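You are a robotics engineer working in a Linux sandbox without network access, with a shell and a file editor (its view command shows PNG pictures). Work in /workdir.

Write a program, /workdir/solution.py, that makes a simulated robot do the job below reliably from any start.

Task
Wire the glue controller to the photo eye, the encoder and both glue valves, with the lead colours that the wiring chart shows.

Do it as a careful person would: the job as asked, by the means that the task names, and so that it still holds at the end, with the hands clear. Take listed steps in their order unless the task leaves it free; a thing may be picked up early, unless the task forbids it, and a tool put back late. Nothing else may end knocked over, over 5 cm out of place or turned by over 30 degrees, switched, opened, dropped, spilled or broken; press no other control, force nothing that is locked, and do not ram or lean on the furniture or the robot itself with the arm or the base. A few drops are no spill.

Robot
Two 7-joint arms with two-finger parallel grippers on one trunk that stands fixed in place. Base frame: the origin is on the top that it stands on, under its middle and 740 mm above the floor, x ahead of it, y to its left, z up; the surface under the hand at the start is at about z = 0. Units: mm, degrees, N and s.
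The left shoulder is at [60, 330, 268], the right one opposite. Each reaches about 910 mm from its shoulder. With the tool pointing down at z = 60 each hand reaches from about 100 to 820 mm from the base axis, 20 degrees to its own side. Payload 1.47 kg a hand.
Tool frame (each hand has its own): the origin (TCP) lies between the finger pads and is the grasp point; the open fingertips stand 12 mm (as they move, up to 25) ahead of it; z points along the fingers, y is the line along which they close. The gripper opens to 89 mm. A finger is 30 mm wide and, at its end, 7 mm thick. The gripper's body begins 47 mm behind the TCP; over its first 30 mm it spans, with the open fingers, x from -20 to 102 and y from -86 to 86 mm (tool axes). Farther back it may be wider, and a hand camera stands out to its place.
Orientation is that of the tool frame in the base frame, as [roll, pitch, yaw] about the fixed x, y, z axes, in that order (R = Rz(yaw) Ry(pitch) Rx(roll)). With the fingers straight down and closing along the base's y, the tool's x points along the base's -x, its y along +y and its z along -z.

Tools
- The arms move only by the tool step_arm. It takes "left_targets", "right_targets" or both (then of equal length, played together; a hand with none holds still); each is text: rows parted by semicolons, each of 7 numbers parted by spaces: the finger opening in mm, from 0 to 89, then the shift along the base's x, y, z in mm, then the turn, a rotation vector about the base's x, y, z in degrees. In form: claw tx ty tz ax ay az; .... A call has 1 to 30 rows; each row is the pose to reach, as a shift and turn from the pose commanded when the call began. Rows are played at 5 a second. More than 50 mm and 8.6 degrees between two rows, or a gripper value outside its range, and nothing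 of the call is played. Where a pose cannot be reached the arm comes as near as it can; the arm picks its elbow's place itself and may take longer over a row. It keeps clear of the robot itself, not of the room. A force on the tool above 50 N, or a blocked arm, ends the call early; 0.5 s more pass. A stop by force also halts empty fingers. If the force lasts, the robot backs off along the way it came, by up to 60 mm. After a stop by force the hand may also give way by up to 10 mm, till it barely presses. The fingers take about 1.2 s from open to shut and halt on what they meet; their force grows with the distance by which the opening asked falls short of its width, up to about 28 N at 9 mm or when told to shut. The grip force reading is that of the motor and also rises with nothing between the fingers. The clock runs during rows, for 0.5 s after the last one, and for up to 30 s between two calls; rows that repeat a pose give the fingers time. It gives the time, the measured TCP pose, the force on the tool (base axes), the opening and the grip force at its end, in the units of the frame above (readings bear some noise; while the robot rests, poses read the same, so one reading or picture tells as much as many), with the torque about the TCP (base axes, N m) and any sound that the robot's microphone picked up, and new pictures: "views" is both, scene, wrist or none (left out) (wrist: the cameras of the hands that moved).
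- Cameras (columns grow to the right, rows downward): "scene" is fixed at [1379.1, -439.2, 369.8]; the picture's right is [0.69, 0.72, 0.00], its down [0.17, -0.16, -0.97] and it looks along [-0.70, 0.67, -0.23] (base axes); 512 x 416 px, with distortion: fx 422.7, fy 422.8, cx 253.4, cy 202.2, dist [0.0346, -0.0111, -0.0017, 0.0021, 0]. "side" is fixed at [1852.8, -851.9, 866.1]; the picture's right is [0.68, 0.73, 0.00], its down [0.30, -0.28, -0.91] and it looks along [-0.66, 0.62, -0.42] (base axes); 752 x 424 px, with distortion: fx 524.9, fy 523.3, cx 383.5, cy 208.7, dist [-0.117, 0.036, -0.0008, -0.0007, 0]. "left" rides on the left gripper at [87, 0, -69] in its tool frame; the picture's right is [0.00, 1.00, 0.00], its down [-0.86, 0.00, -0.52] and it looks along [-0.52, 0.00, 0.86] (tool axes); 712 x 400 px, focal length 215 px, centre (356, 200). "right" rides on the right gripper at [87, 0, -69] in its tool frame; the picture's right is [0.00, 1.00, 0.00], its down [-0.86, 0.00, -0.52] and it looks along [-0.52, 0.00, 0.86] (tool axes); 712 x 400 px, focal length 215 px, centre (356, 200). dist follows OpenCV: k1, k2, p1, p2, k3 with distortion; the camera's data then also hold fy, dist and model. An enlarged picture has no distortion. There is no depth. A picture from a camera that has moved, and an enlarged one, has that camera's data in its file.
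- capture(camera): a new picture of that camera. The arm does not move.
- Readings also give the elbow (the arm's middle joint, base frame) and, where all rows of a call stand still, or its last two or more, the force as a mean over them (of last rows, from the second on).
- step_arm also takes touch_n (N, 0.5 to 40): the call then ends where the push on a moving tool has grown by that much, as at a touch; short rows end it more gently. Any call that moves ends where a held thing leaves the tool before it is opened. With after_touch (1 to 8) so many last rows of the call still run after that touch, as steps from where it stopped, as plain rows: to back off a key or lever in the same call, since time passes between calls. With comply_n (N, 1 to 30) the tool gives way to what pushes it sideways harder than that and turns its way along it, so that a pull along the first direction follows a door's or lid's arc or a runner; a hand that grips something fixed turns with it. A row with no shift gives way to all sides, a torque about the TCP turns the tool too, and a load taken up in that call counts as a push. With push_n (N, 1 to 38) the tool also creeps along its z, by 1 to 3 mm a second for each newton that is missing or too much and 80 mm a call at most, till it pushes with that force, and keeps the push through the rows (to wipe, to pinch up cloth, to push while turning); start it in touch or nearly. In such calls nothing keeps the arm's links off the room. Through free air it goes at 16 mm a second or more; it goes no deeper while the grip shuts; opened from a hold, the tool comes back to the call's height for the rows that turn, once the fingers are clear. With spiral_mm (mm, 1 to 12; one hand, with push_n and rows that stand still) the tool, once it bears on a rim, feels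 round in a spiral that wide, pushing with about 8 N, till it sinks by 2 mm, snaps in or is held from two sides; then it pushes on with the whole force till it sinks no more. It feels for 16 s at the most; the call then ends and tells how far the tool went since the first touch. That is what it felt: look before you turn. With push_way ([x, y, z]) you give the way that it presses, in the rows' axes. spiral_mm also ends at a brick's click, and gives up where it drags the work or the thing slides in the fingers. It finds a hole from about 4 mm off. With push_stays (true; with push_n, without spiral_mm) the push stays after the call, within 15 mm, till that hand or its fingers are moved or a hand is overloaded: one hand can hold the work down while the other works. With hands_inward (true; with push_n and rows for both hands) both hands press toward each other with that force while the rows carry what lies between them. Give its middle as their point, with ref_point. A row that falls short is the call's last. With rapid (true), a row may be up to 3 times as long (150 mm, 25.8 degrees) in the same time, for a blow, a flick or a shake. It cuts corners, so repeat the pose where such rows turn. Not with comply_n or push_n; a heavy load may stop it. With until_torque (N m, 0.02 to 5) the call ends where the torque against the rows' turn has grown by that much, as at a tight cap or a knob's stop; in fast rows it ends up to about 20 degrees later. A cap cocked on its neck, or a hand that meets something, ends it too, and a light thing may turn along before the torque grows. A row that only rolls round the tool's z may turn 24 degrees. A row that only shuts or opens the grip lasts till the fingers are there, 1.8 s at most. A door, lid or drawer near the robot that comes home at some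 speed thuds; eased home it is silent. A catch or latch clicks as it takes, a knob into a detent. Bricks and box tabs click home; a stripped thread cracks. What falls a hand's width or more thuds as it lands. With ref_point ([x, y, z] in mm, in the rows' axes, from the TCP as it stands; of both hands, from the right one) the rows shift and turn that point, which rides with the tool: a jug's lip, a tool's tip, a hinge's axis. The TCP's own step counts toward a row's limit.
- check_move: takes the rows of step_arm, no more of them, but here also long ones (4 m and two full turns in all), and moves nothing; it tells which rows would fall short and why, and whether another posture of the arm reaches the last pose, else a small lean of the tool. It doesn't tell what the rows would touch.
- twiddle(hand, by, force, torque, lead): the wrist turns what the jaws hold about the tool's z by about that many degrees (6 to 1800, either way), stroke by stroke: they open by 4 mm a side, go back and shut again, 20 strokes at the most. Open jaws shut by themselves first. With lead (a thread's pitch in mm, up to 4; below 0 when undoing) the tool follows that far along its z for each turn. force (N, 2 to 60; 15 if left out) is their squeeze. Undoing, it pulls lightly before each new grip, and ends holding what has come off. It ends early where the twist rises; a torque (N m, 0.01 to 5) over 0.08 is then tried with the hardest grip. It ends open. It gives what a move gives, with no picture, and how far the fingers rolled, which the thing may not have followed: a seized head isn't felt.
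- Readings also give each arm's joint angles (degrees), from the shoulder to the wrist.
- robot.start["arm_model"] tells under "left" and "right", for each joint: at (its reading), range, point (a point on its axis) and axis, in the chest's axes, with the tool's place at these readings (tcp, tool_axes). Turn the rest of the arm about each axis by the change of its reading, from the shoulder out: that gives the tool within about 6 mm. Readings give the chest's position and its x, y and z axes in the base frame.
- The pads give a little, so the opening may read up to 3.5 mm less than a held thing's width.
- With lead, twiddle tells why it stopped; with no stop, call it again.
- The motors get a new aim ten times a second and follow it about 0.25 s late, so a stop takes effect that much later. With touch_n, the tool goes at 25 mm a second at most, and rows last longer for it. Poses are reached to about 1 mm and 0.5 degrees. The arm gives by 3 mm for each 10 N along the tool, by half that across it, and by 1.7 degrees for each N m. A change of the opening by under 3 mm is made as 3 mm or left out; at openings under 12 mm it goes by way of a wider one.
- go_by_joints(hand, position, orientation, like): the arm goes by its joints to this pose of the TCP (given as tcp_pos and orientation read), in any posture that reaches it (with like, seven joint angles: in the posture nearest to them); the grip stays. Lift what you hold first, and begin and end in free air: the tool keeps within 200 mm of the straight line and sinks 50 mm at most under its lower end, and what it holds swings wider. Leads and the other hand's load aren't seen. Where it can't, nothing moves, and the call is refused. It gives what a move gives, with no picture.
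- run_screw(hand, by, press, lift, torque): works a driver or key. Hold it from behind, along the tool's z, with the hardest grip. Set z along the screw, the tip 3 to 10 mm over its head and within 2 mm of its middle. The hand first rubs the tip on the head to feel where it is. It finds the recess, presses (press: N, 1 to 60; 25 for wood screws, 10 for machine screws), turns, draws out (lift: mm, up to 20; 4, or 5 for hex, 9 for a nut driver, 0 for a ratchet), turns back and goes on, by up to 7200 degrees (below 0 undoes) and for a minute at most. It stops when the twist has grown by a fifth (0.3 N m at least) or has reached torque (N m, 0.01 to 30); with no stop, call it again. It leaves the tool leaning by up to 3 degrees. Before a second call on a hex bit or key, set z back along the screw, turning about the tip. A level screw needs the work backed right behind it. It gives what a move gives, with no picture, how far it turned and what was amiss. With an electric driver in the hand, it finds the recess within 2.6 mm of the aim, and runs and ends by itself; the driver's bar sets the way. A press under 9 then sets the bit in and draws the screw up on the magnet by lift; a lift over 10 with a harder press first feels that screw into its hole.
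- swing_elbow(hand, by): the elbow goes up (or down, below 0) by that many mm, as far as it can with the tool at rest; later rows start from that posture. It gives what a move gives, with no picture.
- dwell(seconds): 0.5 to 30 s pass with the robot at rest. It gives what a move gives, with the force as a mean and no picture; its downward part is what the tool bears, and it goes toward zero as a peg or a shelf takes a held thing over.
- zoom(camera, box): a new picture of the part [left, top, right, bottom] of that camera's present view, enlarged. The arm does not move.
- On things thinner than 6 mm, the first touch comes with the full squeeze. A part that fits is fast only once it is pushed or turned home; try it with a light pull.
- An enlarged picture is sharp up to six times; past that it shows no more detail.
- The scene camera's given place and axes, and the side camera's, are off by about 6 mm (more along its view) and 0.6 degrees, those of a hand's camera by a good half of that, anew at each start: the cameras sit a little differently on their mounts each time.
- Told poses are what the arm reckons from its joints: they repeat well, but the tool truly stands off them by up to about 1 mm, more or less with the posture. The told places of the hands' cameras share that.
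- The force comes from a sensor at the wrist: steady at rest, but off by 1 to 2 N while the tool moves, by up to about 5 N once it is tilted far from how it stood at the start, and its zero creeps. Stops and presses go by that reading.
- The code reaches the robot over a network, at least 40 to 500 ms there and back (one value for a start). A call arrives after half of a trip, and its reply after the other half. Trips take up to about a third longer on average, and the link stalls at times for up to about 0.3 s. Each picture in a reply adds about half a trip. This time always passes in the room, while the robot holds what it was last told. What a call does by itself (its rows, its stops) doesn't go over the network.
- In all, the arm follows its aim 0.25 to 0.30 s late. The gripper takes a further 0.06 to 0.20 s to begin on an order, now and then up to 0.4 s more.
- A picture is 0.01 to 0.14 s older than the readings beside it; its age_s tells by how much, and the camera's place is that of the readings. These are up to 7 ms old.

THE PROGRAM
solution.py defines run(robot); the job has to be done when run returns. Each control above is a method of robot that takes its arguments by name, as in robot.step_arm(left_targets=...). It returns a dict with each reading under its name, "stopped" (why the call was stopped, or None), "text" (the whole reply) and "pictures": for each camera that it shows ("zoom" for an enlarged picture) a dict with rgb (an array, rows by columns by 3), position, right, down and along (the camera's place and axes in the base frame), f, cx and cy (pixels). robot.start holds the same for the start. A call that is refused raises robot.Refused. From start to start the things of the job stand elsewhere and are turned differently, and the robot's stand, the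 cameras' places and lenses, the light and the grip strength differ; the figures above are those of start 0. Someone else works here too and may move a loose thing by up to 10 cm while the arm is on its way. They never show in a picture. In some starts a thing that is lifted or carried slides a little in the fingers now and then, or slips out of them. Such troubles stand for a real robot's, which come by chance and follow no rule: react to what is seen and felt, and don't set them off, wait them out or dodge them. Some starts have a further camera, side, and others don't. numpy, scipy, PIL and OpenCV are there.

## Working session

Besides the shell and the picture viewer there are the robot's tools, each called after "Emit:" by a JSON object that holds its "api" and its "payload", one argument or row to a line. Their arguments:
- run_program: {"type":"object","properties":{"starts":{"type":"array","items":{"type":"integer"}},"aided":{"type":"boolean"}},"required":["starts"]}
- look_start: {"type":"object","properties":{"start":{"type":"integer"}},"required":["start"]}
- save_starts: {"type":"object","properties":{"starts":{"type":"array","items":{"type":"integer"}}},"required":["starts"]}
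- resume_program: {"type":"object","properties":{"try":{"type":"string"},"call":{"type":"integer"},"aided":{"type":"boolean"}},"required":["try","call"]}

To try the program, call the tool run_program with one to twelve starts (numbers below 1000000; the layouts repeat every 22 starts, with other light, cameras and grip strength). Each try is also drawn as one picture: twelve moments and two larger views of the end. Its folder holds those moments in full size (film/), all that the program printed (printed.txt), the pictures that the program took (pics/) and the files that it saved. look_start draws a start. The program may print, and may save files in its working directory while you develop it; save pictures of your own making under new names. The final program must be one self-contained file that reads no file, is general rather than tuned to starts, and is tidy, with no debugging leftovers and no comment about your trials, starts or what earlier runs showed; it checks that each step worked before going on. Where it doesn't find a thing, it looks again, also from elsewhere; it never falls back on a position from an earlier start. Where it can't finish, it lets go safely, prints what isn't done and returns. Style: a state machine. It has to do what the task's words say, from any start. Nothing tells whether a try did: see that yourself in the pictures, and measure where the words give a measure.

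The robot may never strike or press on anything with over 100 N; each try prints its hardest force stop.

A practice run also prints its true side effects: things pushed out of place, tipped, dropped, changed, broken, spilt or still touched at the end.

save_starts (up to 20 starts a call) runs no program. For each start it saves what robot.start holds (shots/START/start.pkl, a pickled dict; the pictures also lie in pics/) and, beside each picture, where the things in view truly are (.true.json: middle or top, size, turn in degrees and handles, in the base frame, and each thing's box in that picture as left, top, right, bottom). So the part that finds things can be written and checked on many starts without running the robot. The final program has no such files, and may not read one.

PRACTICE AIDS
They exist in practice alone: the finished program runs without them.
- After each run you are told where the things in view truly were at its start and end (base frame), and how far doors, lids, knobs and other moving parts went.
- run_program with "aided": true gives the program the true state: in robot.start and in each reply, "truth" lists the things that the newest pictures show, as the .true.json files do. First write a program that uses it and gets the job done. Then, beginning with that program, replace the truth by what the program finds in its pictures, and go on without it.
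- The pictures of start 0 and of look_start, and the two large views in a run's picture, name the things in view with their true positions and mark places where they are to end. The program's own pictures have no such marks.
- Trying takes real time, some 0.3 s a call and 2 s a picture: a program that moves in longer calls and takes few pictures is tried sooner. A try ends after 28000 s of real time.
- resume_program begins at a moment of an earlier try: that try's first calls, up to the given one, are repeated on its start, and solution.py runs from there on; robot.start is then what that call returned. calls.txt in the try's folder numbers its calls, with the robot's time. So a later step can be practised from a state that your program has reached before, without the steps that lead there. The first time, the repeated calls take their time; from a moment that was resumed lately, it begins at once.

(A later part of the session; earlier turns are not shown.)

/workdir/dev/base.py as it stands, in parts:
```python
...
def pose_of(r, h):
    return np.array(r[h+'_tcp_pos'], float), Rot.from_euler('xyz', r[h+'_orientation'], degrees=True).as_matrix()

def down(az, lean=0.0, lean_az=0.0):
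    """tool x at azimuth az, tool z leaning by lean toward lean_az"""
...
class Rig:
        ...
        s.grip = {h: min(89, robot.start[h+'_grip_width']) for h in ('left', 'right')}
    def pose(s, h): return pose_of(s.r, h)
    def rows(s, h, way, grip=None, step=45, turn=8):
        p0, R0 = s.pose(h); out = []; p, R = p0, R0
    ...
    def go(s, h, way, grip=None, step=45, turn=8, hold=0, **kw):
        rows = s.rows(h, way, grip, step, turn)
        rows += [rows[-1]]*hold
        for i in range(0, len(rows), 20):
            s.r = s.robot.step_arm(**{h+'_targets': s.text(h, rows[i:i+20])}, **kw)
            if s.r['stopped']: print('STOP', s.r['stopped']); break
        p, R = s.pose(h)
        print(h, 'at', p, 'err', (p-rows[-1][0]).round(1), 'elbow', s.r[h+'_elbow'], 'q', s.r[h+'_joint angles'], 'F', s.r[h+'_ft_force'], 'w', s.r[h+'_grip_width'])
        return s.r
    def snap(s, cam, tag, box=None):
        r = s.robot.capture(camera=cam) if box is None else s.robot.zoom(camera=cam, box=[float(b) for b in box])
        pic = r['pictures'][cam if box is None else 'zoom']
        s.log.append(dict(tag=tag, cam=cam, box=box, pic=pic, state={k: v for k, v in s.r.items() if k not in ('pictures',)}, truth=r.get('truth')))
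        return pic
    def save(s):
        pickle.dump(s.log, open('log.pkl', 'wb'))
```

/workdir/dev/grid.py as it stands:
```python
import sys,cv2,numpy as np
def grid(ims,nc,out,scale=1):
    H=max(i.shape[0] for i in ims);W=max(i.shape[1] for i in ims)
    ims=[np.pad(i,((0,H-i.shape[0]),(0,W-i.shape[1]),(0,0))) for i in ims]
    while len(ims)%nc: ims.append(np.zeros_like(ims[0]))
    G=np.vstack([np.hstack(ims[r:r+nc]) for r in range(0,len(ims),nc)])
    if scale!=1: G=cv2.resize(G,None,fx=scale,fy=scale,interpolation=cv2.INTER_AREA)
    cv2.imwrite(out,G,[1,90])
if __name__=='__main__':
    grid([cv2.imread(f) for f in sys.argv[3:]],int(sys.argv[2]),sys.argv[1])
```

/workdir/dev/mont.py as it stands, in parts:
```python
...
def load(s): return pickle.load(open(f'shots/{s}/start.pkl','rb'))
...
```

Emit:
{"api": "run_program", "payload": {
  "starts": [0],
  "aided": true
}}

```text
start 0: the program ran to its end; ended at 26 s after 23 calls; force stops 0; side effects: glue yellow lead a is still touched; picture: runs/004_start0/film.png
truly, at the start (base frame, mm): yellow lead middle [675.0, -183.0, 3.0]; yellow plug middle [637.0, 0.0, 7.0], turned -145.0 degrees; yellow plug middle [694.0, 3.0, 7.0], turned 1.0 degrees; green lead middle [677.0, 362.0, 3.0]; green plug middle [672.0, 175.0, 7.0], turned -36.0 degrees; green plug middle [728.0, 182.0, 7.0], turned -168.0 degrees; red lead middle [777.0, 458.0, 3.0]; red plug middle [750.0, 273.0, 7.0], turned -177.0 degrees; red plug middle [806.0, 274.0, 7.0], turned -175.0 degrees; blue lead middle [802.0, -94.0, 3.0]; blue plug middle [757.0, 86.0, 7.0], turned 3.0 degrees; blue plug middle [813.0, 92.0, 7.0], turned -47.0 degrees; wiring chart middle [322.0, 21.0, 133.0], turned 101.0 degrees
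truly, at the end (base frame, mm): yellow lead middle [705.0, -212.0, 9.0]; yellow plug middle [629.0, -191.0, 43.0], turned -76.0 degrees; yellow plug middle [694.0, -2.0, 7.0], turned 0.0 degrees; green lead middle [677.0, 362.0, 3.0]; green plug middle [672.0, 175.0, 7.0], turned -36.0 degrees; green plug middle [728.0, 182.0, 7.0], turned -168.0 degrees; red lead middle [777.0, 458.0, 3.0]; red plug middle [750.0, 273.0, 7.0], turned -177.0 degrees; red plug middle [806.0, 274.0, 7.0], turned -175.0 degrees; blue lead middle [802.0, -94.0, 3.0]; blue plug middle [757.0, 86.0, 7.0], turned 3.0 degrees; blue plug middle [813.0, 92.0, 7.0], turned -47.0 degrees; wiring chart middle [322.0, 21.0, 133.0], turned 101.0 degrees
 tool got
right at [637.4  -2.   25.2] err [ 0.4  0.  10.2] elbow [268.1, -163.1, 400.9] q [42.5, 53.9, -19.5, 72.9, 19.2, 56.2, 105.8] F [0.1, 0.4, 0.6] w 29.7
t: 14.3
left_tcp_pos: [364.0, 285.1, 310.7]
left_orientation: [179.9, -0.1, -179.8]
left_ft_force: [-0.2, 0.0, -0.1]
left_moment: [-0.01, -0.03, 0.0]
left_grip_width: 88.8
left_gripper_force: 0.1
left_joint angles: [67.4, -48.7, -39.3, 131.8, -28.4, 89.7, -140.6]
left_elbow: [15.8, 521.1, 492.1]
right_tcp_pos: [637.4, -2.0, 25.2]
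right_orientation: [180.0, 0.2, -86.0]
right_ft_force: [0.1, 0.4, 0.6]
right_moment: [0.0, 0.01, 0.0]
right_grip_width: 29.7
right_gripper_force: 0.0
right_joint angles: [42.5, 53.9, -19.5, 72.9, 19.2, 56.2, 105.8]
right_elbow: [268.1, -163.1, 400.9]
right joints allow a turn about the tool's z of: [80.0, -310.0]
chest position: [-0.0, 0.0, 268.1]
chest axes: [[1.0, 0.0, 0.0], [0.0, 1.0, 0.0], [0.0, 0.0, 1.0]]
stopped in row 5 (right hand): the force on the tool changed by as much as was asked; the commanded pose now lies on the row's line, as far along as the tool got
right at [636.2  -2.   27. ] err [-0.8  0.  -0.7] elbow [267.1, -162.0, 401.0] q [42.9, 53.8, -19.9, 72.7, 18.7, 56.7, 106.3] F [-0.1, 0.0, -0.1] w 29.7
right at [636.2  -1.9  27.1] err [0.  0.1 0.1] elbow [267.1, -162.0, 401.0] q [42.9, 53.8, -19.9, 72.7, 18.7, 56.7, 106.3] F [0.0, 0.1, 0.0] w 14.0
t: 18.7
left_tcp_pos: [363.9, 285.1, 310.7]
left_orientation: [179.9, -0.1, -179.8]
left_ft_force: [-0.1, -0.2, 0.0]
left_mean force: [-0.06, -0.04, 0.04]
left_moment: [0.03, -0.01, 0.0]
left_grip_width: 88.8
left_gripper_force: 0.2
left_joint angles: [67.4, -48.7, -39.3, 131.8, -28.4, 89.7, -140.6]
left_elbow: [15.8, 521.1, 492.1]
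right_tcp_pos: [636.2, -1.9, 27.1]
right_orientation: [-180.0, -0.4, -86.0]
right_ft_force: [0.0, 0.1, 0.0]
right_mean force: [0.06, -0.02, -0.06]
right_moment: [-0.01, 0.02, 0.0]
right_grip_width: 14.0
right_gripper_force: 27.7
right_joint angles: [42.9, 53.8, -19.9, 72.7, 18.7, 56.7, 106.3]
right_elbow: [267.1, -162.0, 401.0]
right joints allow a turn about the tool's z of: [80.0, -310.0]
chest position: [-0.0, 0.0, 268.1]
chest axes: [[1.0, 0.0, 0.0], [0.0, 1.0, 0.0], [0.0, 0.0, 1.0]]
right at [ 659.9 -189.4  119.6] err [-0.1  0.6 -0.4] elbow [260.1, -267.2, 480.0] q [19.4, 34.6, -8.2, 87.4, 5.7, 58.6, 9.4] F [0.2, 0.4, -0.1] w 14.0
right at [ 630.1 -190.6   62.4] err [ 0.1 -0.6  0.4] elbow [255.8, -264.0, 482.0] q [20.6, 33.9, -7.9, 98.7, 5.7, 47.8, 10.1] F [0.1, 0.0, -0.3] w 14.0
```

```bash
cd /workdir && cat > dev/show.py <<'E'
import sys,pickle,cv2,numpy as np
sys.path.insert(0,'dev')
from grid import grid
L=pickle.load(open(sys.argv[1]+'/log.pkl','rb'))
idx=[int(a) for a in sys.argv[2:]] or range(len(L))
ims=[]
for i in idx:
    im=L[i]['pic']['rgb'][:,:,::-1].copy(); cv2.putText(im,f"{i} {L[i]['tag']}",(5,22),0,.7,(255,255,0),2); ims.append(im)
grid(ims,2,'view/a.jpg')
print(len(L))
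E
python3 dev/show.py runs/004_start0 0 3 7 9 10 11 12 13
```

```text
14
```

View /workdir/view/a.jpg

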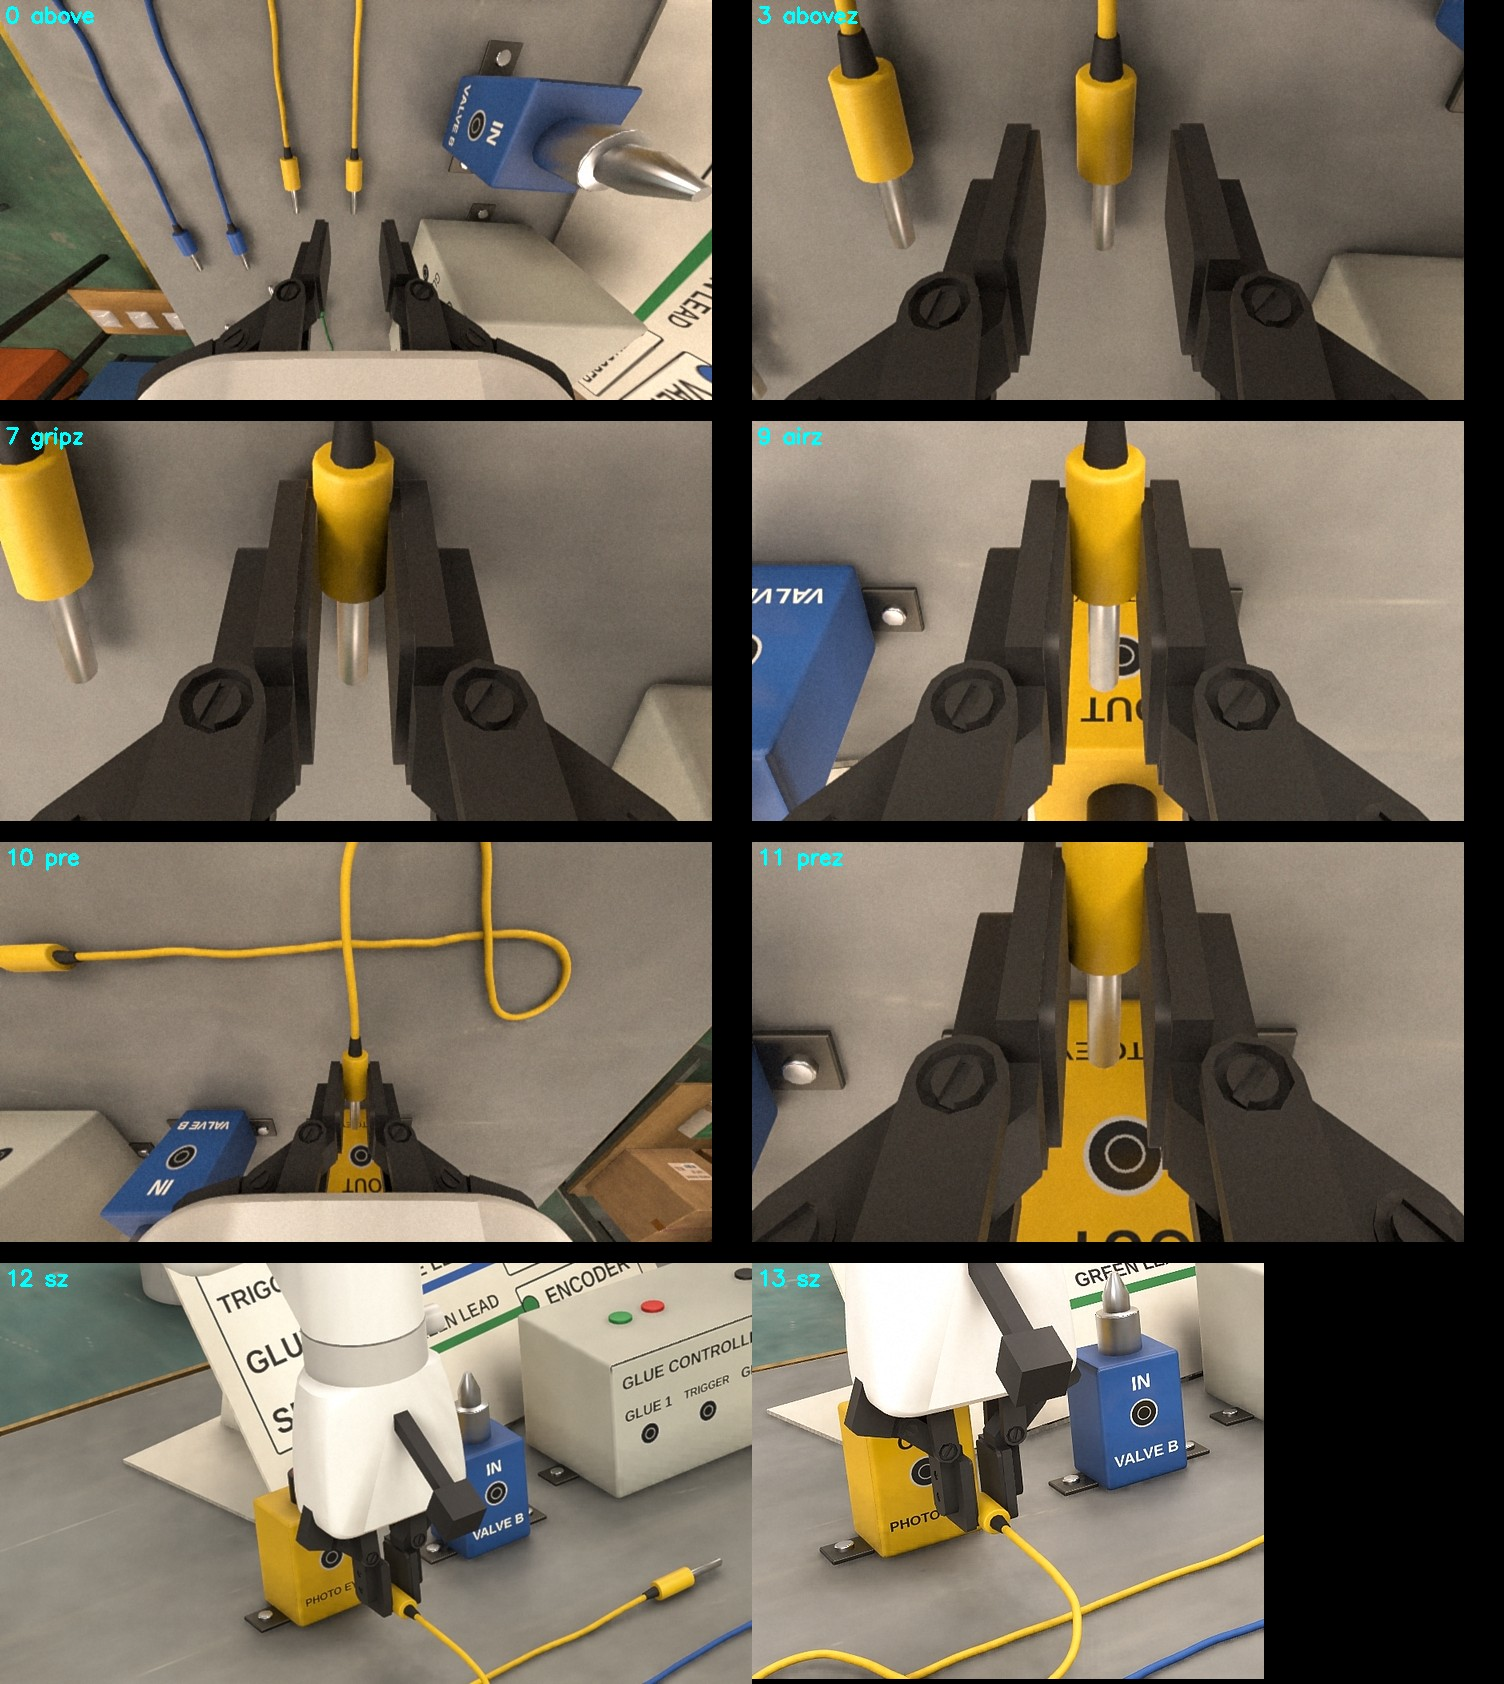

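```bash
cd /workdir && tail -8 runs/004_start0/calls.txt; cat dev/base.py > solution.py; cat >> solution.py <<'E'

def run(robot):
    g = Rig(robot)
    h = 'right'
    g.grip[h] = 0
    def tr():
        T = g.r.get('truth')
        if T: print([ (t['centre'], t['tilt'], t['yaw'], t['foot_top_z']) for t in (T['things'] if isinstance(T, dict) else T) if 'yellow plug' in t['name']])
    g.go(h, [((612, -192.6, 62.4), down(0))], hold=2)
    g.snap(h, 'prez', [256, 220, 456, 340])
    g.snap('scene', 'sz', [20, 230, 110, 310])
    for x in range(606, 570, -3):
        g.go(h, [((x, -192.6, 62.4), down(0))], hold=2)
        print(g.r[h+'_mean force'], g.r[h+'_moment'], [k for k in g.r if 'sound' in k], g.r.get('sound'))
        if x in (597, 585): g.snap(h, f'x{x}', [256, 220, 456, 340])
        if np.linalg.norm(g.r[h+'_ft_force']) > 35: break
    g.snap(h, 'prez', [256, 220, 456, 340])
    g.snap('scene', 'sz', [20, 230, 110, 310])
    p, R = g.pose(h)
    g.go(h, [(p, R)], grip=25, hold=3)
    g.go(h, [(p+[0, 0, 50], R)])
    g.snap(h, 'prez', [256, 120, 456, 340])
    g.snap('scene', 'sz', [20, 230, 110, 310])
    g.save()
E
```

```text
16 22.8 s step_arm
17 23.0 s capture
18 23.3 s zoom
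19 24.9 s step_arm
20 25.2 s capture
21 25.4 s zoom
22 25.7 s zoom
23 26.1 s zoom
```

Emit:
{"api": "resume_program", "payload": {
  "try": "runs/004_start0",
  "call": 19,
  "aided": true
}}

```text
start 0: the program ran to its end; ended at 48 s after 23 calls; force stops 1, the hardest at 53 N; side effects: none; picture: runs/005_start0/film.png
truly, at the start (base frame, mm): yellow lead middle [675.0, -183.0, 3.0]; yellow plug middle [637.0, 0.0, 7.0], turned -145.0 degrees; yellow plug middle [694.0, 3.0, 7.0], turned 1.0 degrees; green lead middle [677.0, 362.0, 3.0]; green plug middle [672.0, 175.0, 7.0], turned -36.0 degrees; green plug middle [728.0, 182.0, 7.0], turned -168.0 degrees; red lead middle [777.0, 458.0, 3.0]; red plug middle [750.0, 273.0, 7.0], turned -177.0 degrees; red plug middle [806.0, 274.0, 7.0], turned -175.0 degrees; blue lead middle [802.0, -94.0, 3.0]; blue plug middle [757.0, 86.0, 7.0], turned 3.0 degrees; blue plug middle [813.0, 92.0, 7.0], turned -47.0 degrees; wiring chart middle [322.0, 21.0, 133.0], turned 101.0 degrees
truly, at the end (base frame, mm): yellow lead middle [694.0, -208.0, 10.0]; yellow plug middle [580.0, -195.0, 45.0], turned -87.0 degrees; yellow plug middle [694.0, -2.0, 7.0], turned -2.0 degrees; green lead middle [677.0, 362.0, 3.0]; green plug middle [672.0, 175.0, 7.0], turned -36.0 degrees; green plug middle [728.0, 182.0, 7.0], turned -168.0 degrees; red lead middle [777.0, 458.0, 3.0]; red plug middle [750.0, 273.0, 7.0], turned -177.0 degrees; red plug middle [806.0, 274.0, 7.0], turned -175.0 degrees; blue lead middle [802.0, -94.0, 3.0]; blue plug middle [757.0, 86.0, 7.0], turned 3.0 degrees; blue plug middle [813.0, 92.0, 7.0], turned -47.0 degrees; wiring chart middle [322.0, 21.0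, 133.0], turned 101.0 degrees
ht at [ 600.2 -192.6   61.8] err [ 0.2  0.  -0.6] elbow [237.1, -268.1, 499.1] q [21.5, 29.0, -8.0, 106.9, 5.3, 44.5, 10.7] F [0.4, 0.2, -0.3] w 13.5
[0.35, 0.09, -0.15] [-0.02, 0.07, -0.01] [] None
right at [ 598.6 -194.2   63.2] err [ 1.6 -1.6  0.8] elbow [234.7, -268.9, 500.8] q [21.6, 28.5, -8.1, 107.6, 5.1, 44.2, 10.8] F [2.5, -1.4, -0.3] w 13.5
[2.7, -1.22, -0.36] [-0.03, -0.05, 0.05] [] None
right at [ 593.5 -194.7   63.4] err [-0.5 -2.1  1. ] elbow [232.1, -269.1, 503.0] q [21.7, 27.7, -8.1, 108.7, 5.1, 44.1, 10.8] F [1.9, -4.9, 1.0] w 13.5
[1.9, -4.67, 0.92] [-0.1, 0.05, 0.14] [] None
right at [ 592.3 -194.9   63.2] err [ 1.3 -2.3  0.8] elbow [230.8, -269.9, 503.8] q [21.7, 27.4, -8.1, 109.2, 5.5, 43.6, 11.0] F [3.1, -7.0, 2.1] w 14.0
[3.15, -7.13, 2.2] [-0.19, 0.02, 0.21] [] None
right at [ 591.1 -194.6   63.5] err [ 3.1 -2.   1.1] elbow [229.0, -270.1, 504.9] q [21.9, 27.0, -8.1, 109.9, 5.1, 43.0, 10.9] F [7.9, -9.2, 1.4] w 14.0
[7.44, -9.07, 1.73] [-0.18, -0.09, 0.24] [] None
right at [ 587.3 -194.7   63.7] err [ 2.3 -2.1  1.3] elbow [226.9, -270.9, 508.0] q [22.0, 26.4, -8.1, 111.0, 5.1, 42.4, 10.9] F [12.2, -11.3, 2.0] w 14.0
[12.42, -11.14, 1.76] [-0.21, -0.25, 0.28] [] None
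right at [ 583.8 -194.4   63.9] err [ 1.8 -1.8  1.5] elbow [225.0, -270.0, 509.1] q [22.4, 26.0, -8.3, 111.5, 4.8, 42.5, 11.7] F [14.9, -13.6, 2.4] w 14.0
[14.73, -13.67, 2.34] [-0.25, -0.32, 0.3] [] None
right at [ 582.9 -194.8   64.2] err [ 3.9 -2.2  1.8] elbow [222.9, -272.1, 510.0] q [22.1, 25.6, -8.1, 112.1, 5.1, 42.0, 11.1] F [19.4, -15.3, 3.1] w 14.0
[19.17, -15.34, 3.03] [-0.27, -0.48, 0.33] [] None
right at [ 580.6 -194.8   64.3] err [ 4.6 -2.2  1.9] elbow [222.9, -272.1, 510.0] q [22.1, 25.6, -8.1, 111.9, 5.1, 42.9, 11.1] F [29.0, -17.7, 0.9] w 14.0
[27.48, -17.63, 2.7] [-0.27, -0.54, 0.29] [] None
STOP stopped in row 3 (right hand): the force on the tool passed its limit at 53 N (the readings are from after the stop); the commanded pose is now the measured one
right at [ 580.6 -195.    64.3] err [ 7.6 -2.4  1.9] elbow [224.2, -272.0, 510.0] q [21.8, 25.7, -7.8, 111.6, 5.0, 43.3, 11.1] F [-0.1, -0.4, 0.2] w 14.0
[46.57, -17.91, -2.16] [-0.08, 0.05, 0.05] [] None
right at [ 580.5 -195.    64.3] err [-0.1  0.   0. ] elbow [224.2, -272.0, 510.0] q [21.8, 25.7, -7.8, 111.7, 5.0, 43.2, 11.1] F [0.0, 0.3, 0.0] w 24.3
right at [ 580.4 -195.2  114.6] err [-0.2 -0.2  0.3] elbow [203.0, -280.1, 523.9] q [22.1, 20.6, -8.2, 109.9, 3.8, 50.0, 11.9] F [0.0, 0.1, 0.1] w 24.8
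```

```bash
cd /workdir && head -12 runs/005_start0/printed.txt | cut -c1-200; python3 dev/show.py runs/005_start0
```

```text
right at [ 611.4 -192.6   62.4] err [-0.6  0.   0. ] elbow [244.0, -267.2, 492.9] q [21.2, 30.8, -8.0, 103.9, 5.4, 45.8, 10.5] F [0.1, 0.1, -0.3] w 14.0
right at [ 606.3 -192.4   62.4] err [0.3 0.2 0. ] elbow [239.9, -267.9, 496.9] q [21.3, 29.6, -7.9, 105.9, 5.7, 44.5, 10.7] F [0.3, 0.2, -0.2] w 13.5
[0.16, 0.13, -0.29] [0.0, 0.05, 0.0] [] None
right at [ 603.3 -192.7   62.9] err [ 0.3 -0.1  0.5] elbow [239.2, -267.9, 497.0] q [21.1, 29.5, -7.8, 105.8, 5.7, 45.4, 10.2] F [0.4, 0.2, -0.4] w 13.5
[0.29, 0.18, -0.29] [-0.01, 0.06, -0.01] [] None
right at [ 600.2 -192.6   61.8] err [ 0.2  0.  -0.6] elbow [237.1, -268.1, 499.1] q [21.5, 29.0, -8.0, 106.9, 5.3, 44.5, 10.7] F [0.4, 0.2, -0.3] w 13.5
[0.35, 0.09, -0.15] [-0.02, 0.07, -0.01] [] None
right at [ 598.6 -194.2   63.2] err [ 1.6 -1.6  0.8] elbow [234.7, -268.9, 500.8] q [21.6, 28.5, -8.1, 107.6, 5.1, 44.2, 10.8] F [2.5, -1.4, -0.3] w 13.5
[2.7, -1.22, -0.36] [-0.03, -0.05, 0.05] [] None
right at [ 593.5 -194.7   63.4] err [-0.5 -2.1  1. ] elbow [232.1, -269.1, 503.0] q [21.7, 27.7, -8.1, 108.7, 5.1, 44.1, 10.8] F [1.9, -4.9, 1.0] w 13.5
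[1.9, -4.67, 0.92] [-0.1, 0.05, 0.14] [] None
right at [ 592.3 -194.9   63.2] err [ 1.3 -2.3  0.8] elbow [230.8, -269.9, 503.8] q [21.7, 27.4, -8.1, 109.2, 5.5, 43.6, 11.0] F [3.1, -7.0, 2.1] w 14.0
8
```

View /workdir/view/a.jpg

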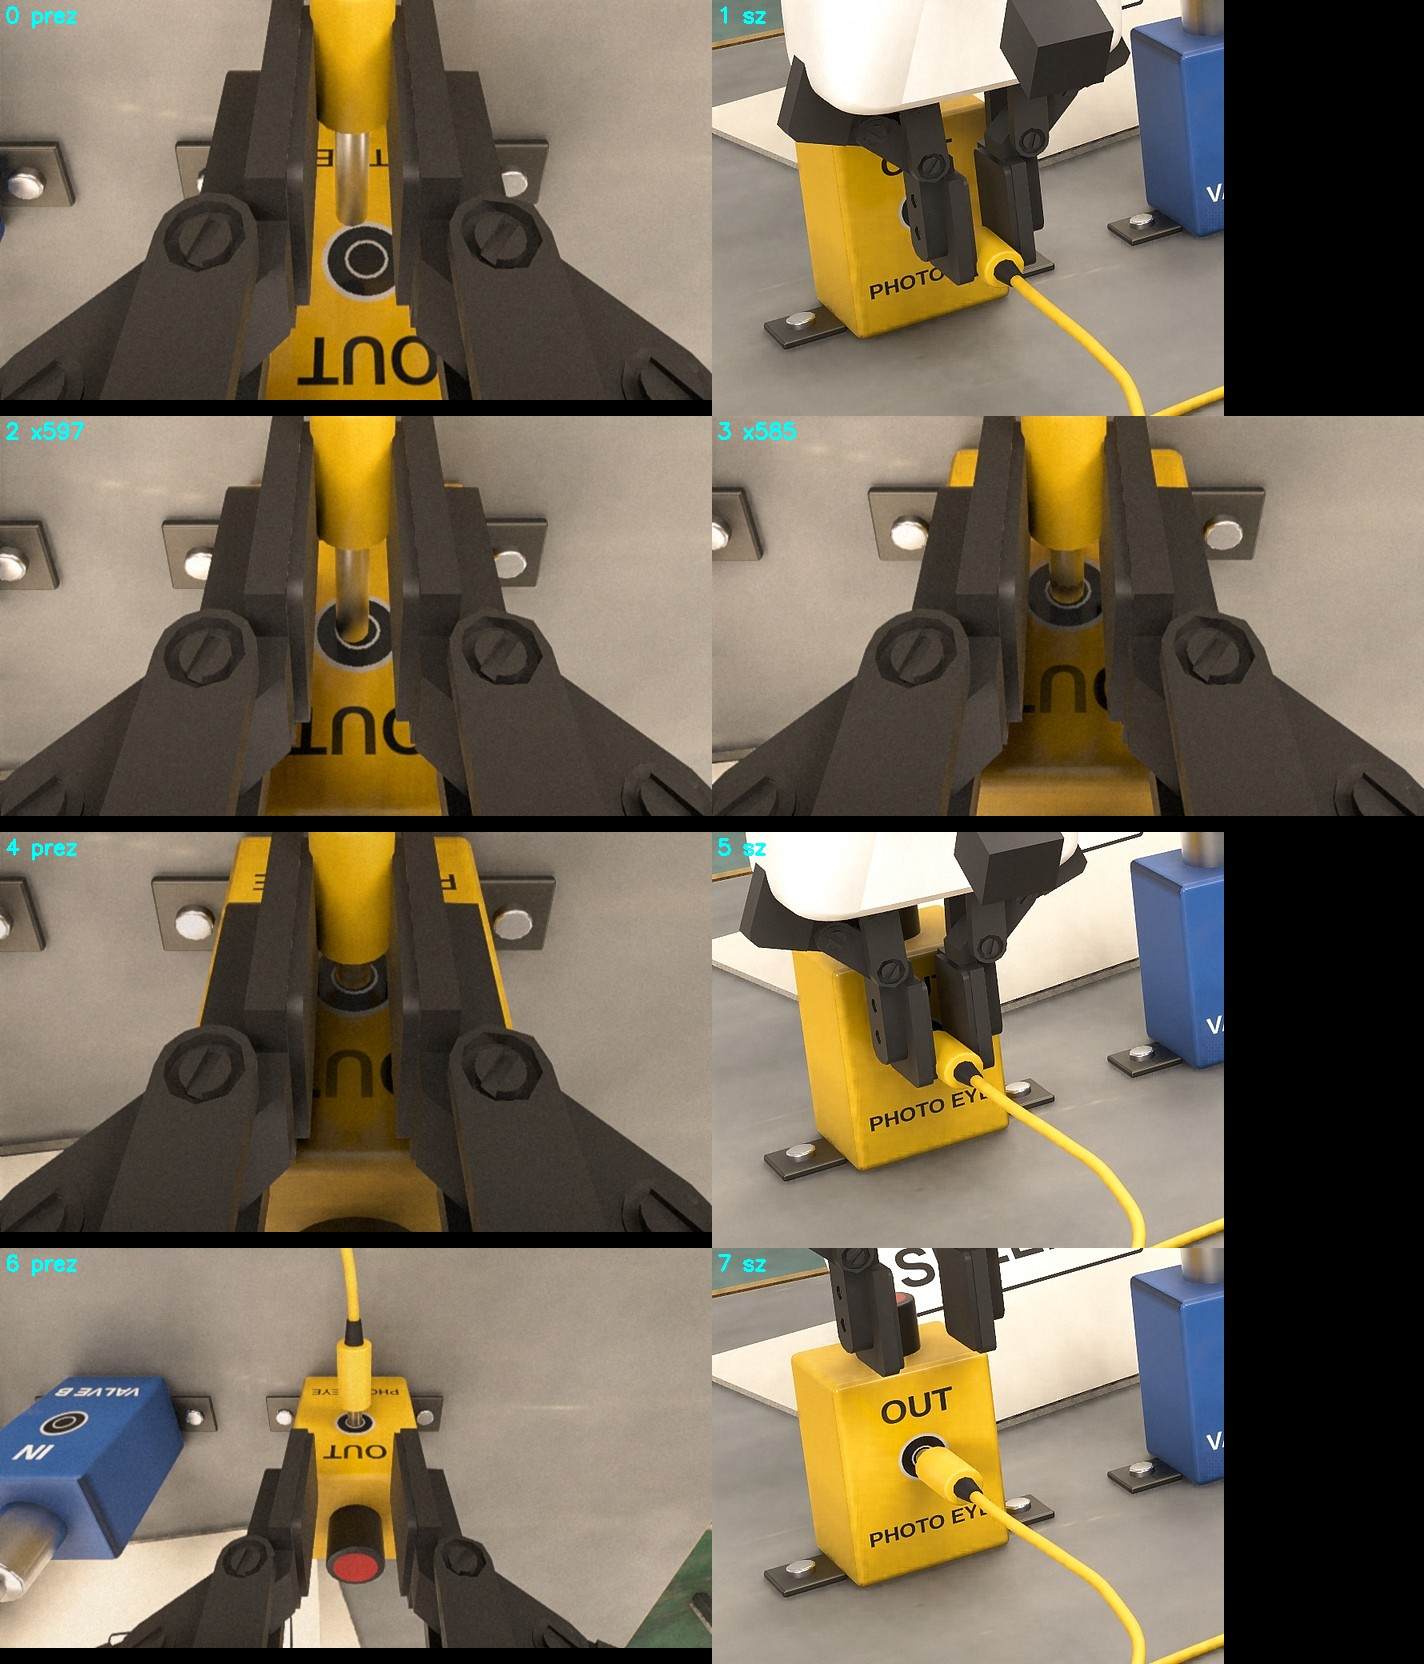

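```bash
cd /workdir && python3 - <<'E'
s=open('dev/base.py').read()
s=s.replace("    def pose(s, h): return pose_of(s.r, h)\n","        s.cmd = {h: pose_of(s.r, h) for h in ('left', 'right')}\n    def pose(s, h): return s.cmd[h]\n    def meas(s, h): return pose_of(s.r, h)\n")
s=s.replace("""            if s.r['stopped']: print('STOP', s.r['stopped']); break
        p, R = s.pose(h)
""","""            s.cmd[h] = rows[i:i+20][-1]
            if s.r['stopped'] or 'push_n' in kw:
                s.cmd[h] = s.meas(h)
                print('STOP', s.r['stopped']); break
        p, R = s.meas(h)
""")
s+='''
def look_at(eye, target, up=(0, 0, 1)):
    """tool pose that puts the hand camera at eye, looking at target"""
    a = np.array(target, float)-eye; a /= np.linalg.norm(a)
    r = np.cross(a, up); r /= np.linalg.norm(r); d = np.cross(a, r)
    C = np.column_stack([[0, 1, 0], [-0.856, 0, -0.517], [-0.517, 0, 0.856]])
    R = Rot.from_matrix(np.column_stack([r, d, a]) @ C.T).as_matrix()
    return np.array(eye)-R @ [87, 0, -69], R
def plugs(r, name):
    T = r.get('truth')
    return [(t['centre'], t['tilt'], t['yaw']) for t in (T['things'] if isinstance(T, dict) else T) if name in t['name']]
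'''
open('dev/base.py','w').write(s)
E
cat dev/base.py > solution.py; cat >> solution.py <<'E'

def run(robot):
    g = Rig(robot)
    h = 'right'
    t0 = time.time()
    p, R = g.pose(h)
    g.go(h, [((p[0], p[1], 400), R), ((500, -150, 380), down(90)), ((600, -330, 250), down(0)), ((790, -330, 40), down(0, 20, 0))], grip=14)
    h = 'left'
    p, R = g.pose(h)
    g.go(h, [((p[0], p[1], 400), R), ((480, 200, 380), down(270)), ((520, 50, 330), down(270, 40, 270))])
    g.snap('left', 'arm'); g.snap('side', 'arm', [90, 20, 390, 330])
    g.go(h, [((680, -100, 160), down(270, 50, 270))])
    g.snap('left', 'arm')
    g.go('right', [((680, -330, 100), down(0))])
    g.snap('left', 'grip');
    g.go('right', [((680, -330, 100), down(90))])
    g.snap('left', 'grip');
    g.go('right', [((680, -330, 100), down(90))], grip=34, hold=3)
    g.snap('left', 'grip');
    g.go(h, [((520, 400, 330), down(300))])
    h = 'right'
    az = 94+180
    c = np.array([637, 0, 0])+14*np.array([np.cos(np.radians(az)), np.sin(np.radians(az)), 0])
    g.go(h, [((660, -200, 160), down(0)), (c+[0, 0, 160], down(az)), (c+[0, 0, 34], down(az))], grip=30)
    g.go(h, [(c+[0, 0, 26.5], down(az))], hold=1, step=4)
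    g.go(h, [g.pose(h)], grip=0, hold=4)
    g.snap(h, 'gripz', [296, 215, 416, 315])
    t1 = time.time(); ts = g.r['t']
    g.go(h, [(c+[0, 0, 90], down(az)), ((660, -195, 90), down(0)), ((630, -195, 64.5), down(0))], touch_n=6)
    print('real', time.time()-t1, 'sim', g.r['t']-ts)
    g.go(h, [((622, -195, 64.5), down(0))], hold=2)
    g.snap(h, 'prez', [296, 215, 416, 335])
    for x in range(612, 570, -2):
        g.go(h, [((x, -195, 64.5), down(0))], hold=2)
        print(g.r[h+'_mean force'], g.r[h+'_moment'], [l for l in g.r['text'].split('\n') if 'sound' in l or 'click' in l])
        if np.linalg.norm(g.r[h+'_ft_force']) > 32: break
    g.snap(h, 'prez', [296, 215, 416, 335])
    g.snap('scene', 'sz', [20, 230, 110, 310])
    print(plugs(g.r, 'yellow plug'))
    g.cmd[h] = g.meas(h)
    p, R = g.pose(h)
    g.go(h, [(p, R)], grip=25, hold=3)
    g.go(h, [(p+[10, 0, 50], R)])
    g.snap(h, 'prez', [296, 140, 416, 280])
    g.snap('scene', 'sz', [20, 230, 110, 310])
    g.save()
E
```

```text
(no output)
```

Emit:
{"api": "run_program", "payload": {
  "starts": [0],
  "aided": true
}}

```text
start 0: the program ran to its end; ended at 81 s after 45 calls; force stops 0; side effects: none; picture: runs/006_start0/film.png
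truly, at the start (base frame, mm): yellow lead middle [675.0, -183.0, 3.0]; yellow plug middle [637.0, 0.0, 7.0], turned -145.0 degrees; yellow plug middle [694.0, 3.0, 7.0], turned 1.0 degrees; green lead middle [677.0, 362.0, 3.0]; green plug middle [672.0, 175.0, 7.0], turned -36.0 degrees; green plug middle [728.0, 182.0, 7.0], turned -168.0 degrees; red lead middle [777.0, 458.0, 3.0]; red plug middle [750.0, 273.0, 7.0], turned -177.0 degrees; red plug middle [806.0, 274.0, 7.0], turned -175.0 degrees; blue lead middle [802.0, -94.0, 3.0]; blue plug middle [757.0, 86.0, 7.0], turned 3.0 degrees; blue plug middle [813.0, 92.0, 7.0], turned -47.0 degrees; wiring chart middle [322.0, 21.0, 133.0], turned 101.0 degrees
truly, at the end (base frame, mm): yellow lead middle [706.0, -256.0, 10.0]; yellow plug middle [581.0, -195.0, 45.0], turned -131.0 degrees; yellow plug middle [694.0, -60.0, 7.0], turned -82.0 degrees; green lead middle [677.0, 362.0, 3.0]; green plug middle [672.0, 175.0, 7.0], turned -36.0 degrees; green plug middle [728.0, 182.0, 7.0], turned -168.0 degrees; red lead middle [777.0, 458.0, 3.0]; red plug middle [750.0, 273.0, 7.0], turned -177.0 degrees; red plug middle [806.0, 274.0, 7.0], turned -175.0 degrees; blue lead middle [802.0, -94.0, 3.0]; blue plug middle [757.0, 86.0, 7.0], turned 3.0 degrees; blue plug middle [813.0, 92.0, 7.0], turned -47.0 degrees; wiring chart middle [322.0, 21.0, 133.0], turned 101.0 degrees
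-270.9, 501.0] q [20.7, 28.4, -7.3, 107.4, 4.8, 44.1, 10.7] F [5.3, -0.5, -1.3] w 14.0
[5.26, -0.43, -1.23] [-0.02, -0.09, 0.03] []
right at [ 600.4 -195.2   65.4] err [ 2.4 -0.2  0.9] elbow [234.1, -271.0, 502.0] q [20.7, 28.1, -7.3, 107.8, 4.8, 43.7, 10.8] F [6.5, -0.1, -2.5] w 14.0
[6.69, -0.16, -2.41] [-0.03, -0.19, 0.01] []
right at [ 597.3 -194.9   65.1] err [1.3 0.1 0.6] elbow [233.1, -271.0, 502.9] q [20.9, 27.7, -7.3, 108.4, 4.7, 43.7, 10.9] F [5.1, -1.3, -2.0] w 14.0
[4.93, -0.84, -1.44] [-0.02, -0.1, 0.06] []
right at [ 595.3 -195.2   65. ] err [ 1.3 -0.2  0.5] elbow [232.0, -272.1, 504.1] q [20.9, 27.4, -7.3, 108.9, 4.7, 43.5, 10.9] F [5.1, -0.3, -1.5] w 14.0
[5.07, -0.46, -1.63] [-0.03, -0.08, 0.02] []
right at [ 594.6 -195.2   65.2] err [ 2.6 -0.2  0.7] elbow [231.0, -272.1, 504.9] q [21.0, 27.2, -7.4, 109.3, 4.6, 43.1, 11.1] F [8.0, -0.9, -2.6] w 14.0
[7.85, -0.9, -2.55] [-0.02, -0.15, 0.05] []
right at [ 594.5 -195.2   65.3] err [ 4.5 -0.2  0.8] elbow [230.0, -272.0, 504.9] q [21.0, 27.0, -7.4, 109.6, 4.6, 42.7, 11.1] F [11.9, -0.6, -3.3] w 14.0
[11.42, -0.45, -3.04] [-0.01, -0.16, 0.05] []
right at [ 594.4 -195.3   65.4] err [ 6.4 -0.3  0.9] elbow [229.0, -272.0, 506.0] q [21.1, 26.9, -7.4, 109.9, 4.6, 42.3, 11.2] F [15.3, -0.2, -4.8] w 14.0
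[15.31, -0.17, -4.89] [0.02, -0.21, 0.03] []
right at [ 594.3 -195.3   65.5] err [ 8.3 -0.3  1. ] elbow [229.0, -272.0, 506.0] q [21.1, 26.7, -7.4, 110.2, 4.6, 42.0, 11.2] F [18.9, 0.3, -6.6] w 14.0
[18.99, 0.37, -6.64] [0.02, -0.26, 0.01] []
right at [ 594.1 -195.4   65.7] err [10.1 -0.4  1.2] elbow [228.0, -271.9, 507.3] q [21.1, 26.5, -7.4, 110.6, 4.6, 41.5, 11.3] F [26.2, 1.4, -10.0] w 14.0
[26.23, 1.4, -10.03] [0.01, -0.27, 0.01] []
right at [ 594.1 -195.3   65.8] err [12.1 -0.3  1.3] elbow [226.9, -273.0, 508.0] q [21.2, 26.3, -7.5, 111.0, 4.5, 41.0, 11.3] F [29.2, 1.7, -11.8] w 14.0
[29.25, 1.75, -11.7] [0.03, -0.38, 0.02] []
right at [ 593.1 -195.4   65.9] err [13.1 -0.4  1.4] elbow [226.0, -272.9, 509.0] q [21.3, 26.0, -7.5, 111.6, 4.5, 40.3, 11.5] F [31.8, 2.3, -13.6] w 14.0
[31.86, 2.18, -13.47] [0.02, -0.63, 0.0] []
[([581.0, -195.0, 46.0], 88, -166.0), ([694.0, -60.0, 7.0], 90, -85.0)]
right at [ 593.3 -195.3   65.7] err [ 0.2  0.1 -0.2] elbow [227.0, -273.0, 508.1] q [21.1, 26.2, -7.4, 111.1, 4.5, 40.9, 11.3] F [0.4, 0.1, -0.1] w 24.3
right at [ 590.2 -195.2  114.5] err [-12.9   0.2  -1.4] elbow [209.9, -280.0, 519.9] q [21.0, 22.1, -7.5, 107.7, 3.9, 50.5, 11.7] F [0.3, 0.0, -0.2] w 24.3
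```

```bash
cd /workdir; cut -c1-230 runs/006_start0/printed.txt | sed 's/elbow.* F/F/' | tail -52; python3 dev/show.py runs/006_start0 0 1 2 3 4 5 8 10
```

```text
right at [ 790.7 -329.9   41.3] err [0.7 0.1 1.3] F [0.1, 0.3, 0.8] w 14.3
left at [520.5  50.7 329.6] err [ 0.5  0.7 -0.4] F [0.5, 0.3, -0.7] w 88.8
left at [680.3 -99.6 161.5] err [0.3 0.4 1.5] F [0.5, -0.1, -0.9] w 88.8
right at [ 679.1 -329.8   99.9] err [-0.9  0.2 -0.1] F [-0.3, 0.0, -0.3] w 14.3
right at [ 680.  -329.6  100.2] err [0.  0.4 0.2] F [0.4, 0.2, 0.0] w 14.3
right at [ 680.  -329.8  100.1] err [0.  0.2 0.1] F [0.2, -0.1, 0.1] w 33.5
left at [520.4 399.3 330.1] err [ 0.4 -0.7  0.1] F [0.1, -0.1, 0.3] w 88.8
right at [637.7 -14.6  33.6] err [-0.3 -0.6 -0.4] F [0.2, -0.1, -0.3] w 29.7
right at [637.6 -14.3  26.4] err [-0.4 -0.3 -0.1] F [0.0, 0.0, 0.1] w 29.7
right at [637.9 -14.   26.6] err [-0.1 -0.   0.1] F [0.0, -0.2, -0.1] w 14.0
right at [ 629.8 -194.1   64.9] err [-0.2  0.9  0.4] F [0.2, 0.1, 0.0] w 14.0
real 58.163546085357666 sim 12.399999999999999
right at [ 621.8 -194.8   64.4] err [-0.2  0.2 -0.1] F [0.3, -0.1, -0.2] w 14.0
right at [ 611.6 -194.8   64.7] err [-0.4  0.2  0.2] F [0.0, 0.2, -0.3] w 14.0
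[0.04, 0.15, -0.28] [-0.01, 0.02, 0.0] []
right at [ 610.2 -194.9   64.6] err [0.2 0.1 0.1] F [0.2, 0.3, -0.3] w 14.0
[0.07, 0.28, -0.3] [-0.02, 0.04, 0.0] []
right at [ 608.  -195.    64.7] err [0.  0.  0.2] F [0.4, -0.4, -0.1] w 14.0
[0.51, -0.79, -0.06] [-0.02, 0.06, 0.03] []
right at [ 606.2 -194.9   64.5] err [0.2 0.1 0. ] F [0.6, -0.2, -0.2] w 14.0
[0.61, -0.18, -0.06] [0.01, 0.08, 0.01] []
right at [ 604.4 -195.    64.4] err [ 0.4  0.  -0.1] F [0.3, 0.0, 0.0] w 14.0
[0.28, -0.01, -0.07] [-0.01, 0.03, 0.01] []
right at [ 602.4 -195.1   64.8] err [ 0.4 -0.1  0.3] F [2.2, -1.3, 0.3] w 14.0
[1.92, -1.06, 0.28] [-0.07, 0.03, 0.08] []
right at [ 601.2 -195.1   65.1] err [ 1.2 -0.1  0.6] F [5.3, -0.5, -1.3] w 14.0
[5.26, -0.43, -1.23] [-0.02, -0.09, 0.03] []
right at [ 600.4 -195.2   65.4] err [ 2.4 -0.2  0.9] F [6.5, -0.1, -2.5] w 14.0
[6.69, -0.16, -2.41] [-0.03, -0.19, 0.01] []
right at [ 597.3 -194.9   65.1] err [1.3 0.1 0.6] F [5.1, -1.3, -2.0] w 14.0
[4.93, -0.84, -1.44] [-0.02, -0.1, 0.06] []
right at [ 595.3 -195.2   65. ] err [ 1.3 -0.2  0.5] F [5.1, -0.3, -1.5] w 14.0
[5.07, -0.46, -1.63] [-0.03, -0.08, 0.02] []
right at [ 594.6 -195.2   65.2] err [ 2.6 -0.2  0.7] F [8.0, -0.9, -2.6] w 14.0
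[7.85, -0.9, -2.55] [-0.02, -0.15, 0.05] []
right at [ 594.5 -195.2   65.3] err [ 4.5 -0.2  0.8] F [11.9, -0.6, -3.3] w 14.0
[11.42, -0.45, -3.04] [-0.01, -0.16, 0.05] []
right at [ 594.4 -195.3   65.4] err [ 6.4 -0.3  0.9] F [15.3, -0.2, -4.8] w 14.0
[15.31, -0.17, -4.89] [0.02, -0.21, 0.03] []
right at [ 594.3 -195.3   65.5] err [ 8.3 -0.3  1. ] F [18.9, 0.3, -6.6] w 14.0
[18.99, 0.37, -6.64] [0.02, -0.26, 0.01] []
right at [ 594.1 -195.4   65.7] err [10.1 -0.4  1.2] F [26.2, 1.4, -10.0] w 14.0
[26.23, 1.4, -10.03] [0.01, -0.27, 0.01] []
right at [ 594.1 -195.3   65.8] err [12.1 -0.3  1.3] F [29.2, 1.7, -11.8] w 14.0
[29.25, 1.75, -11.7] [0.03, -0.38, 0.02] []
right at [ 593.1 -195.4   65.9] err [13.1 -0.4  1.4] F [31.8, 2.3, -13.6] w 14.0
[31.86, 2.18, -13.47] [0.02, -0.63, 0.0] []
[([581.0, -195.0, 46.0], 88, -166.0), ([694.0, -60.0, 7.0], 90, -85.0)]
right at [ 593.3 -195.3   65.7] err [ 0.2  0.1 -0.2] F [0.4, 0.1, -0.1] w 24.3
right at [ 590.2 -195.2  114.5] err [-12.9   0.2  -1.4] F [0.3, 0.0, -0.2] w 24.3
12
```

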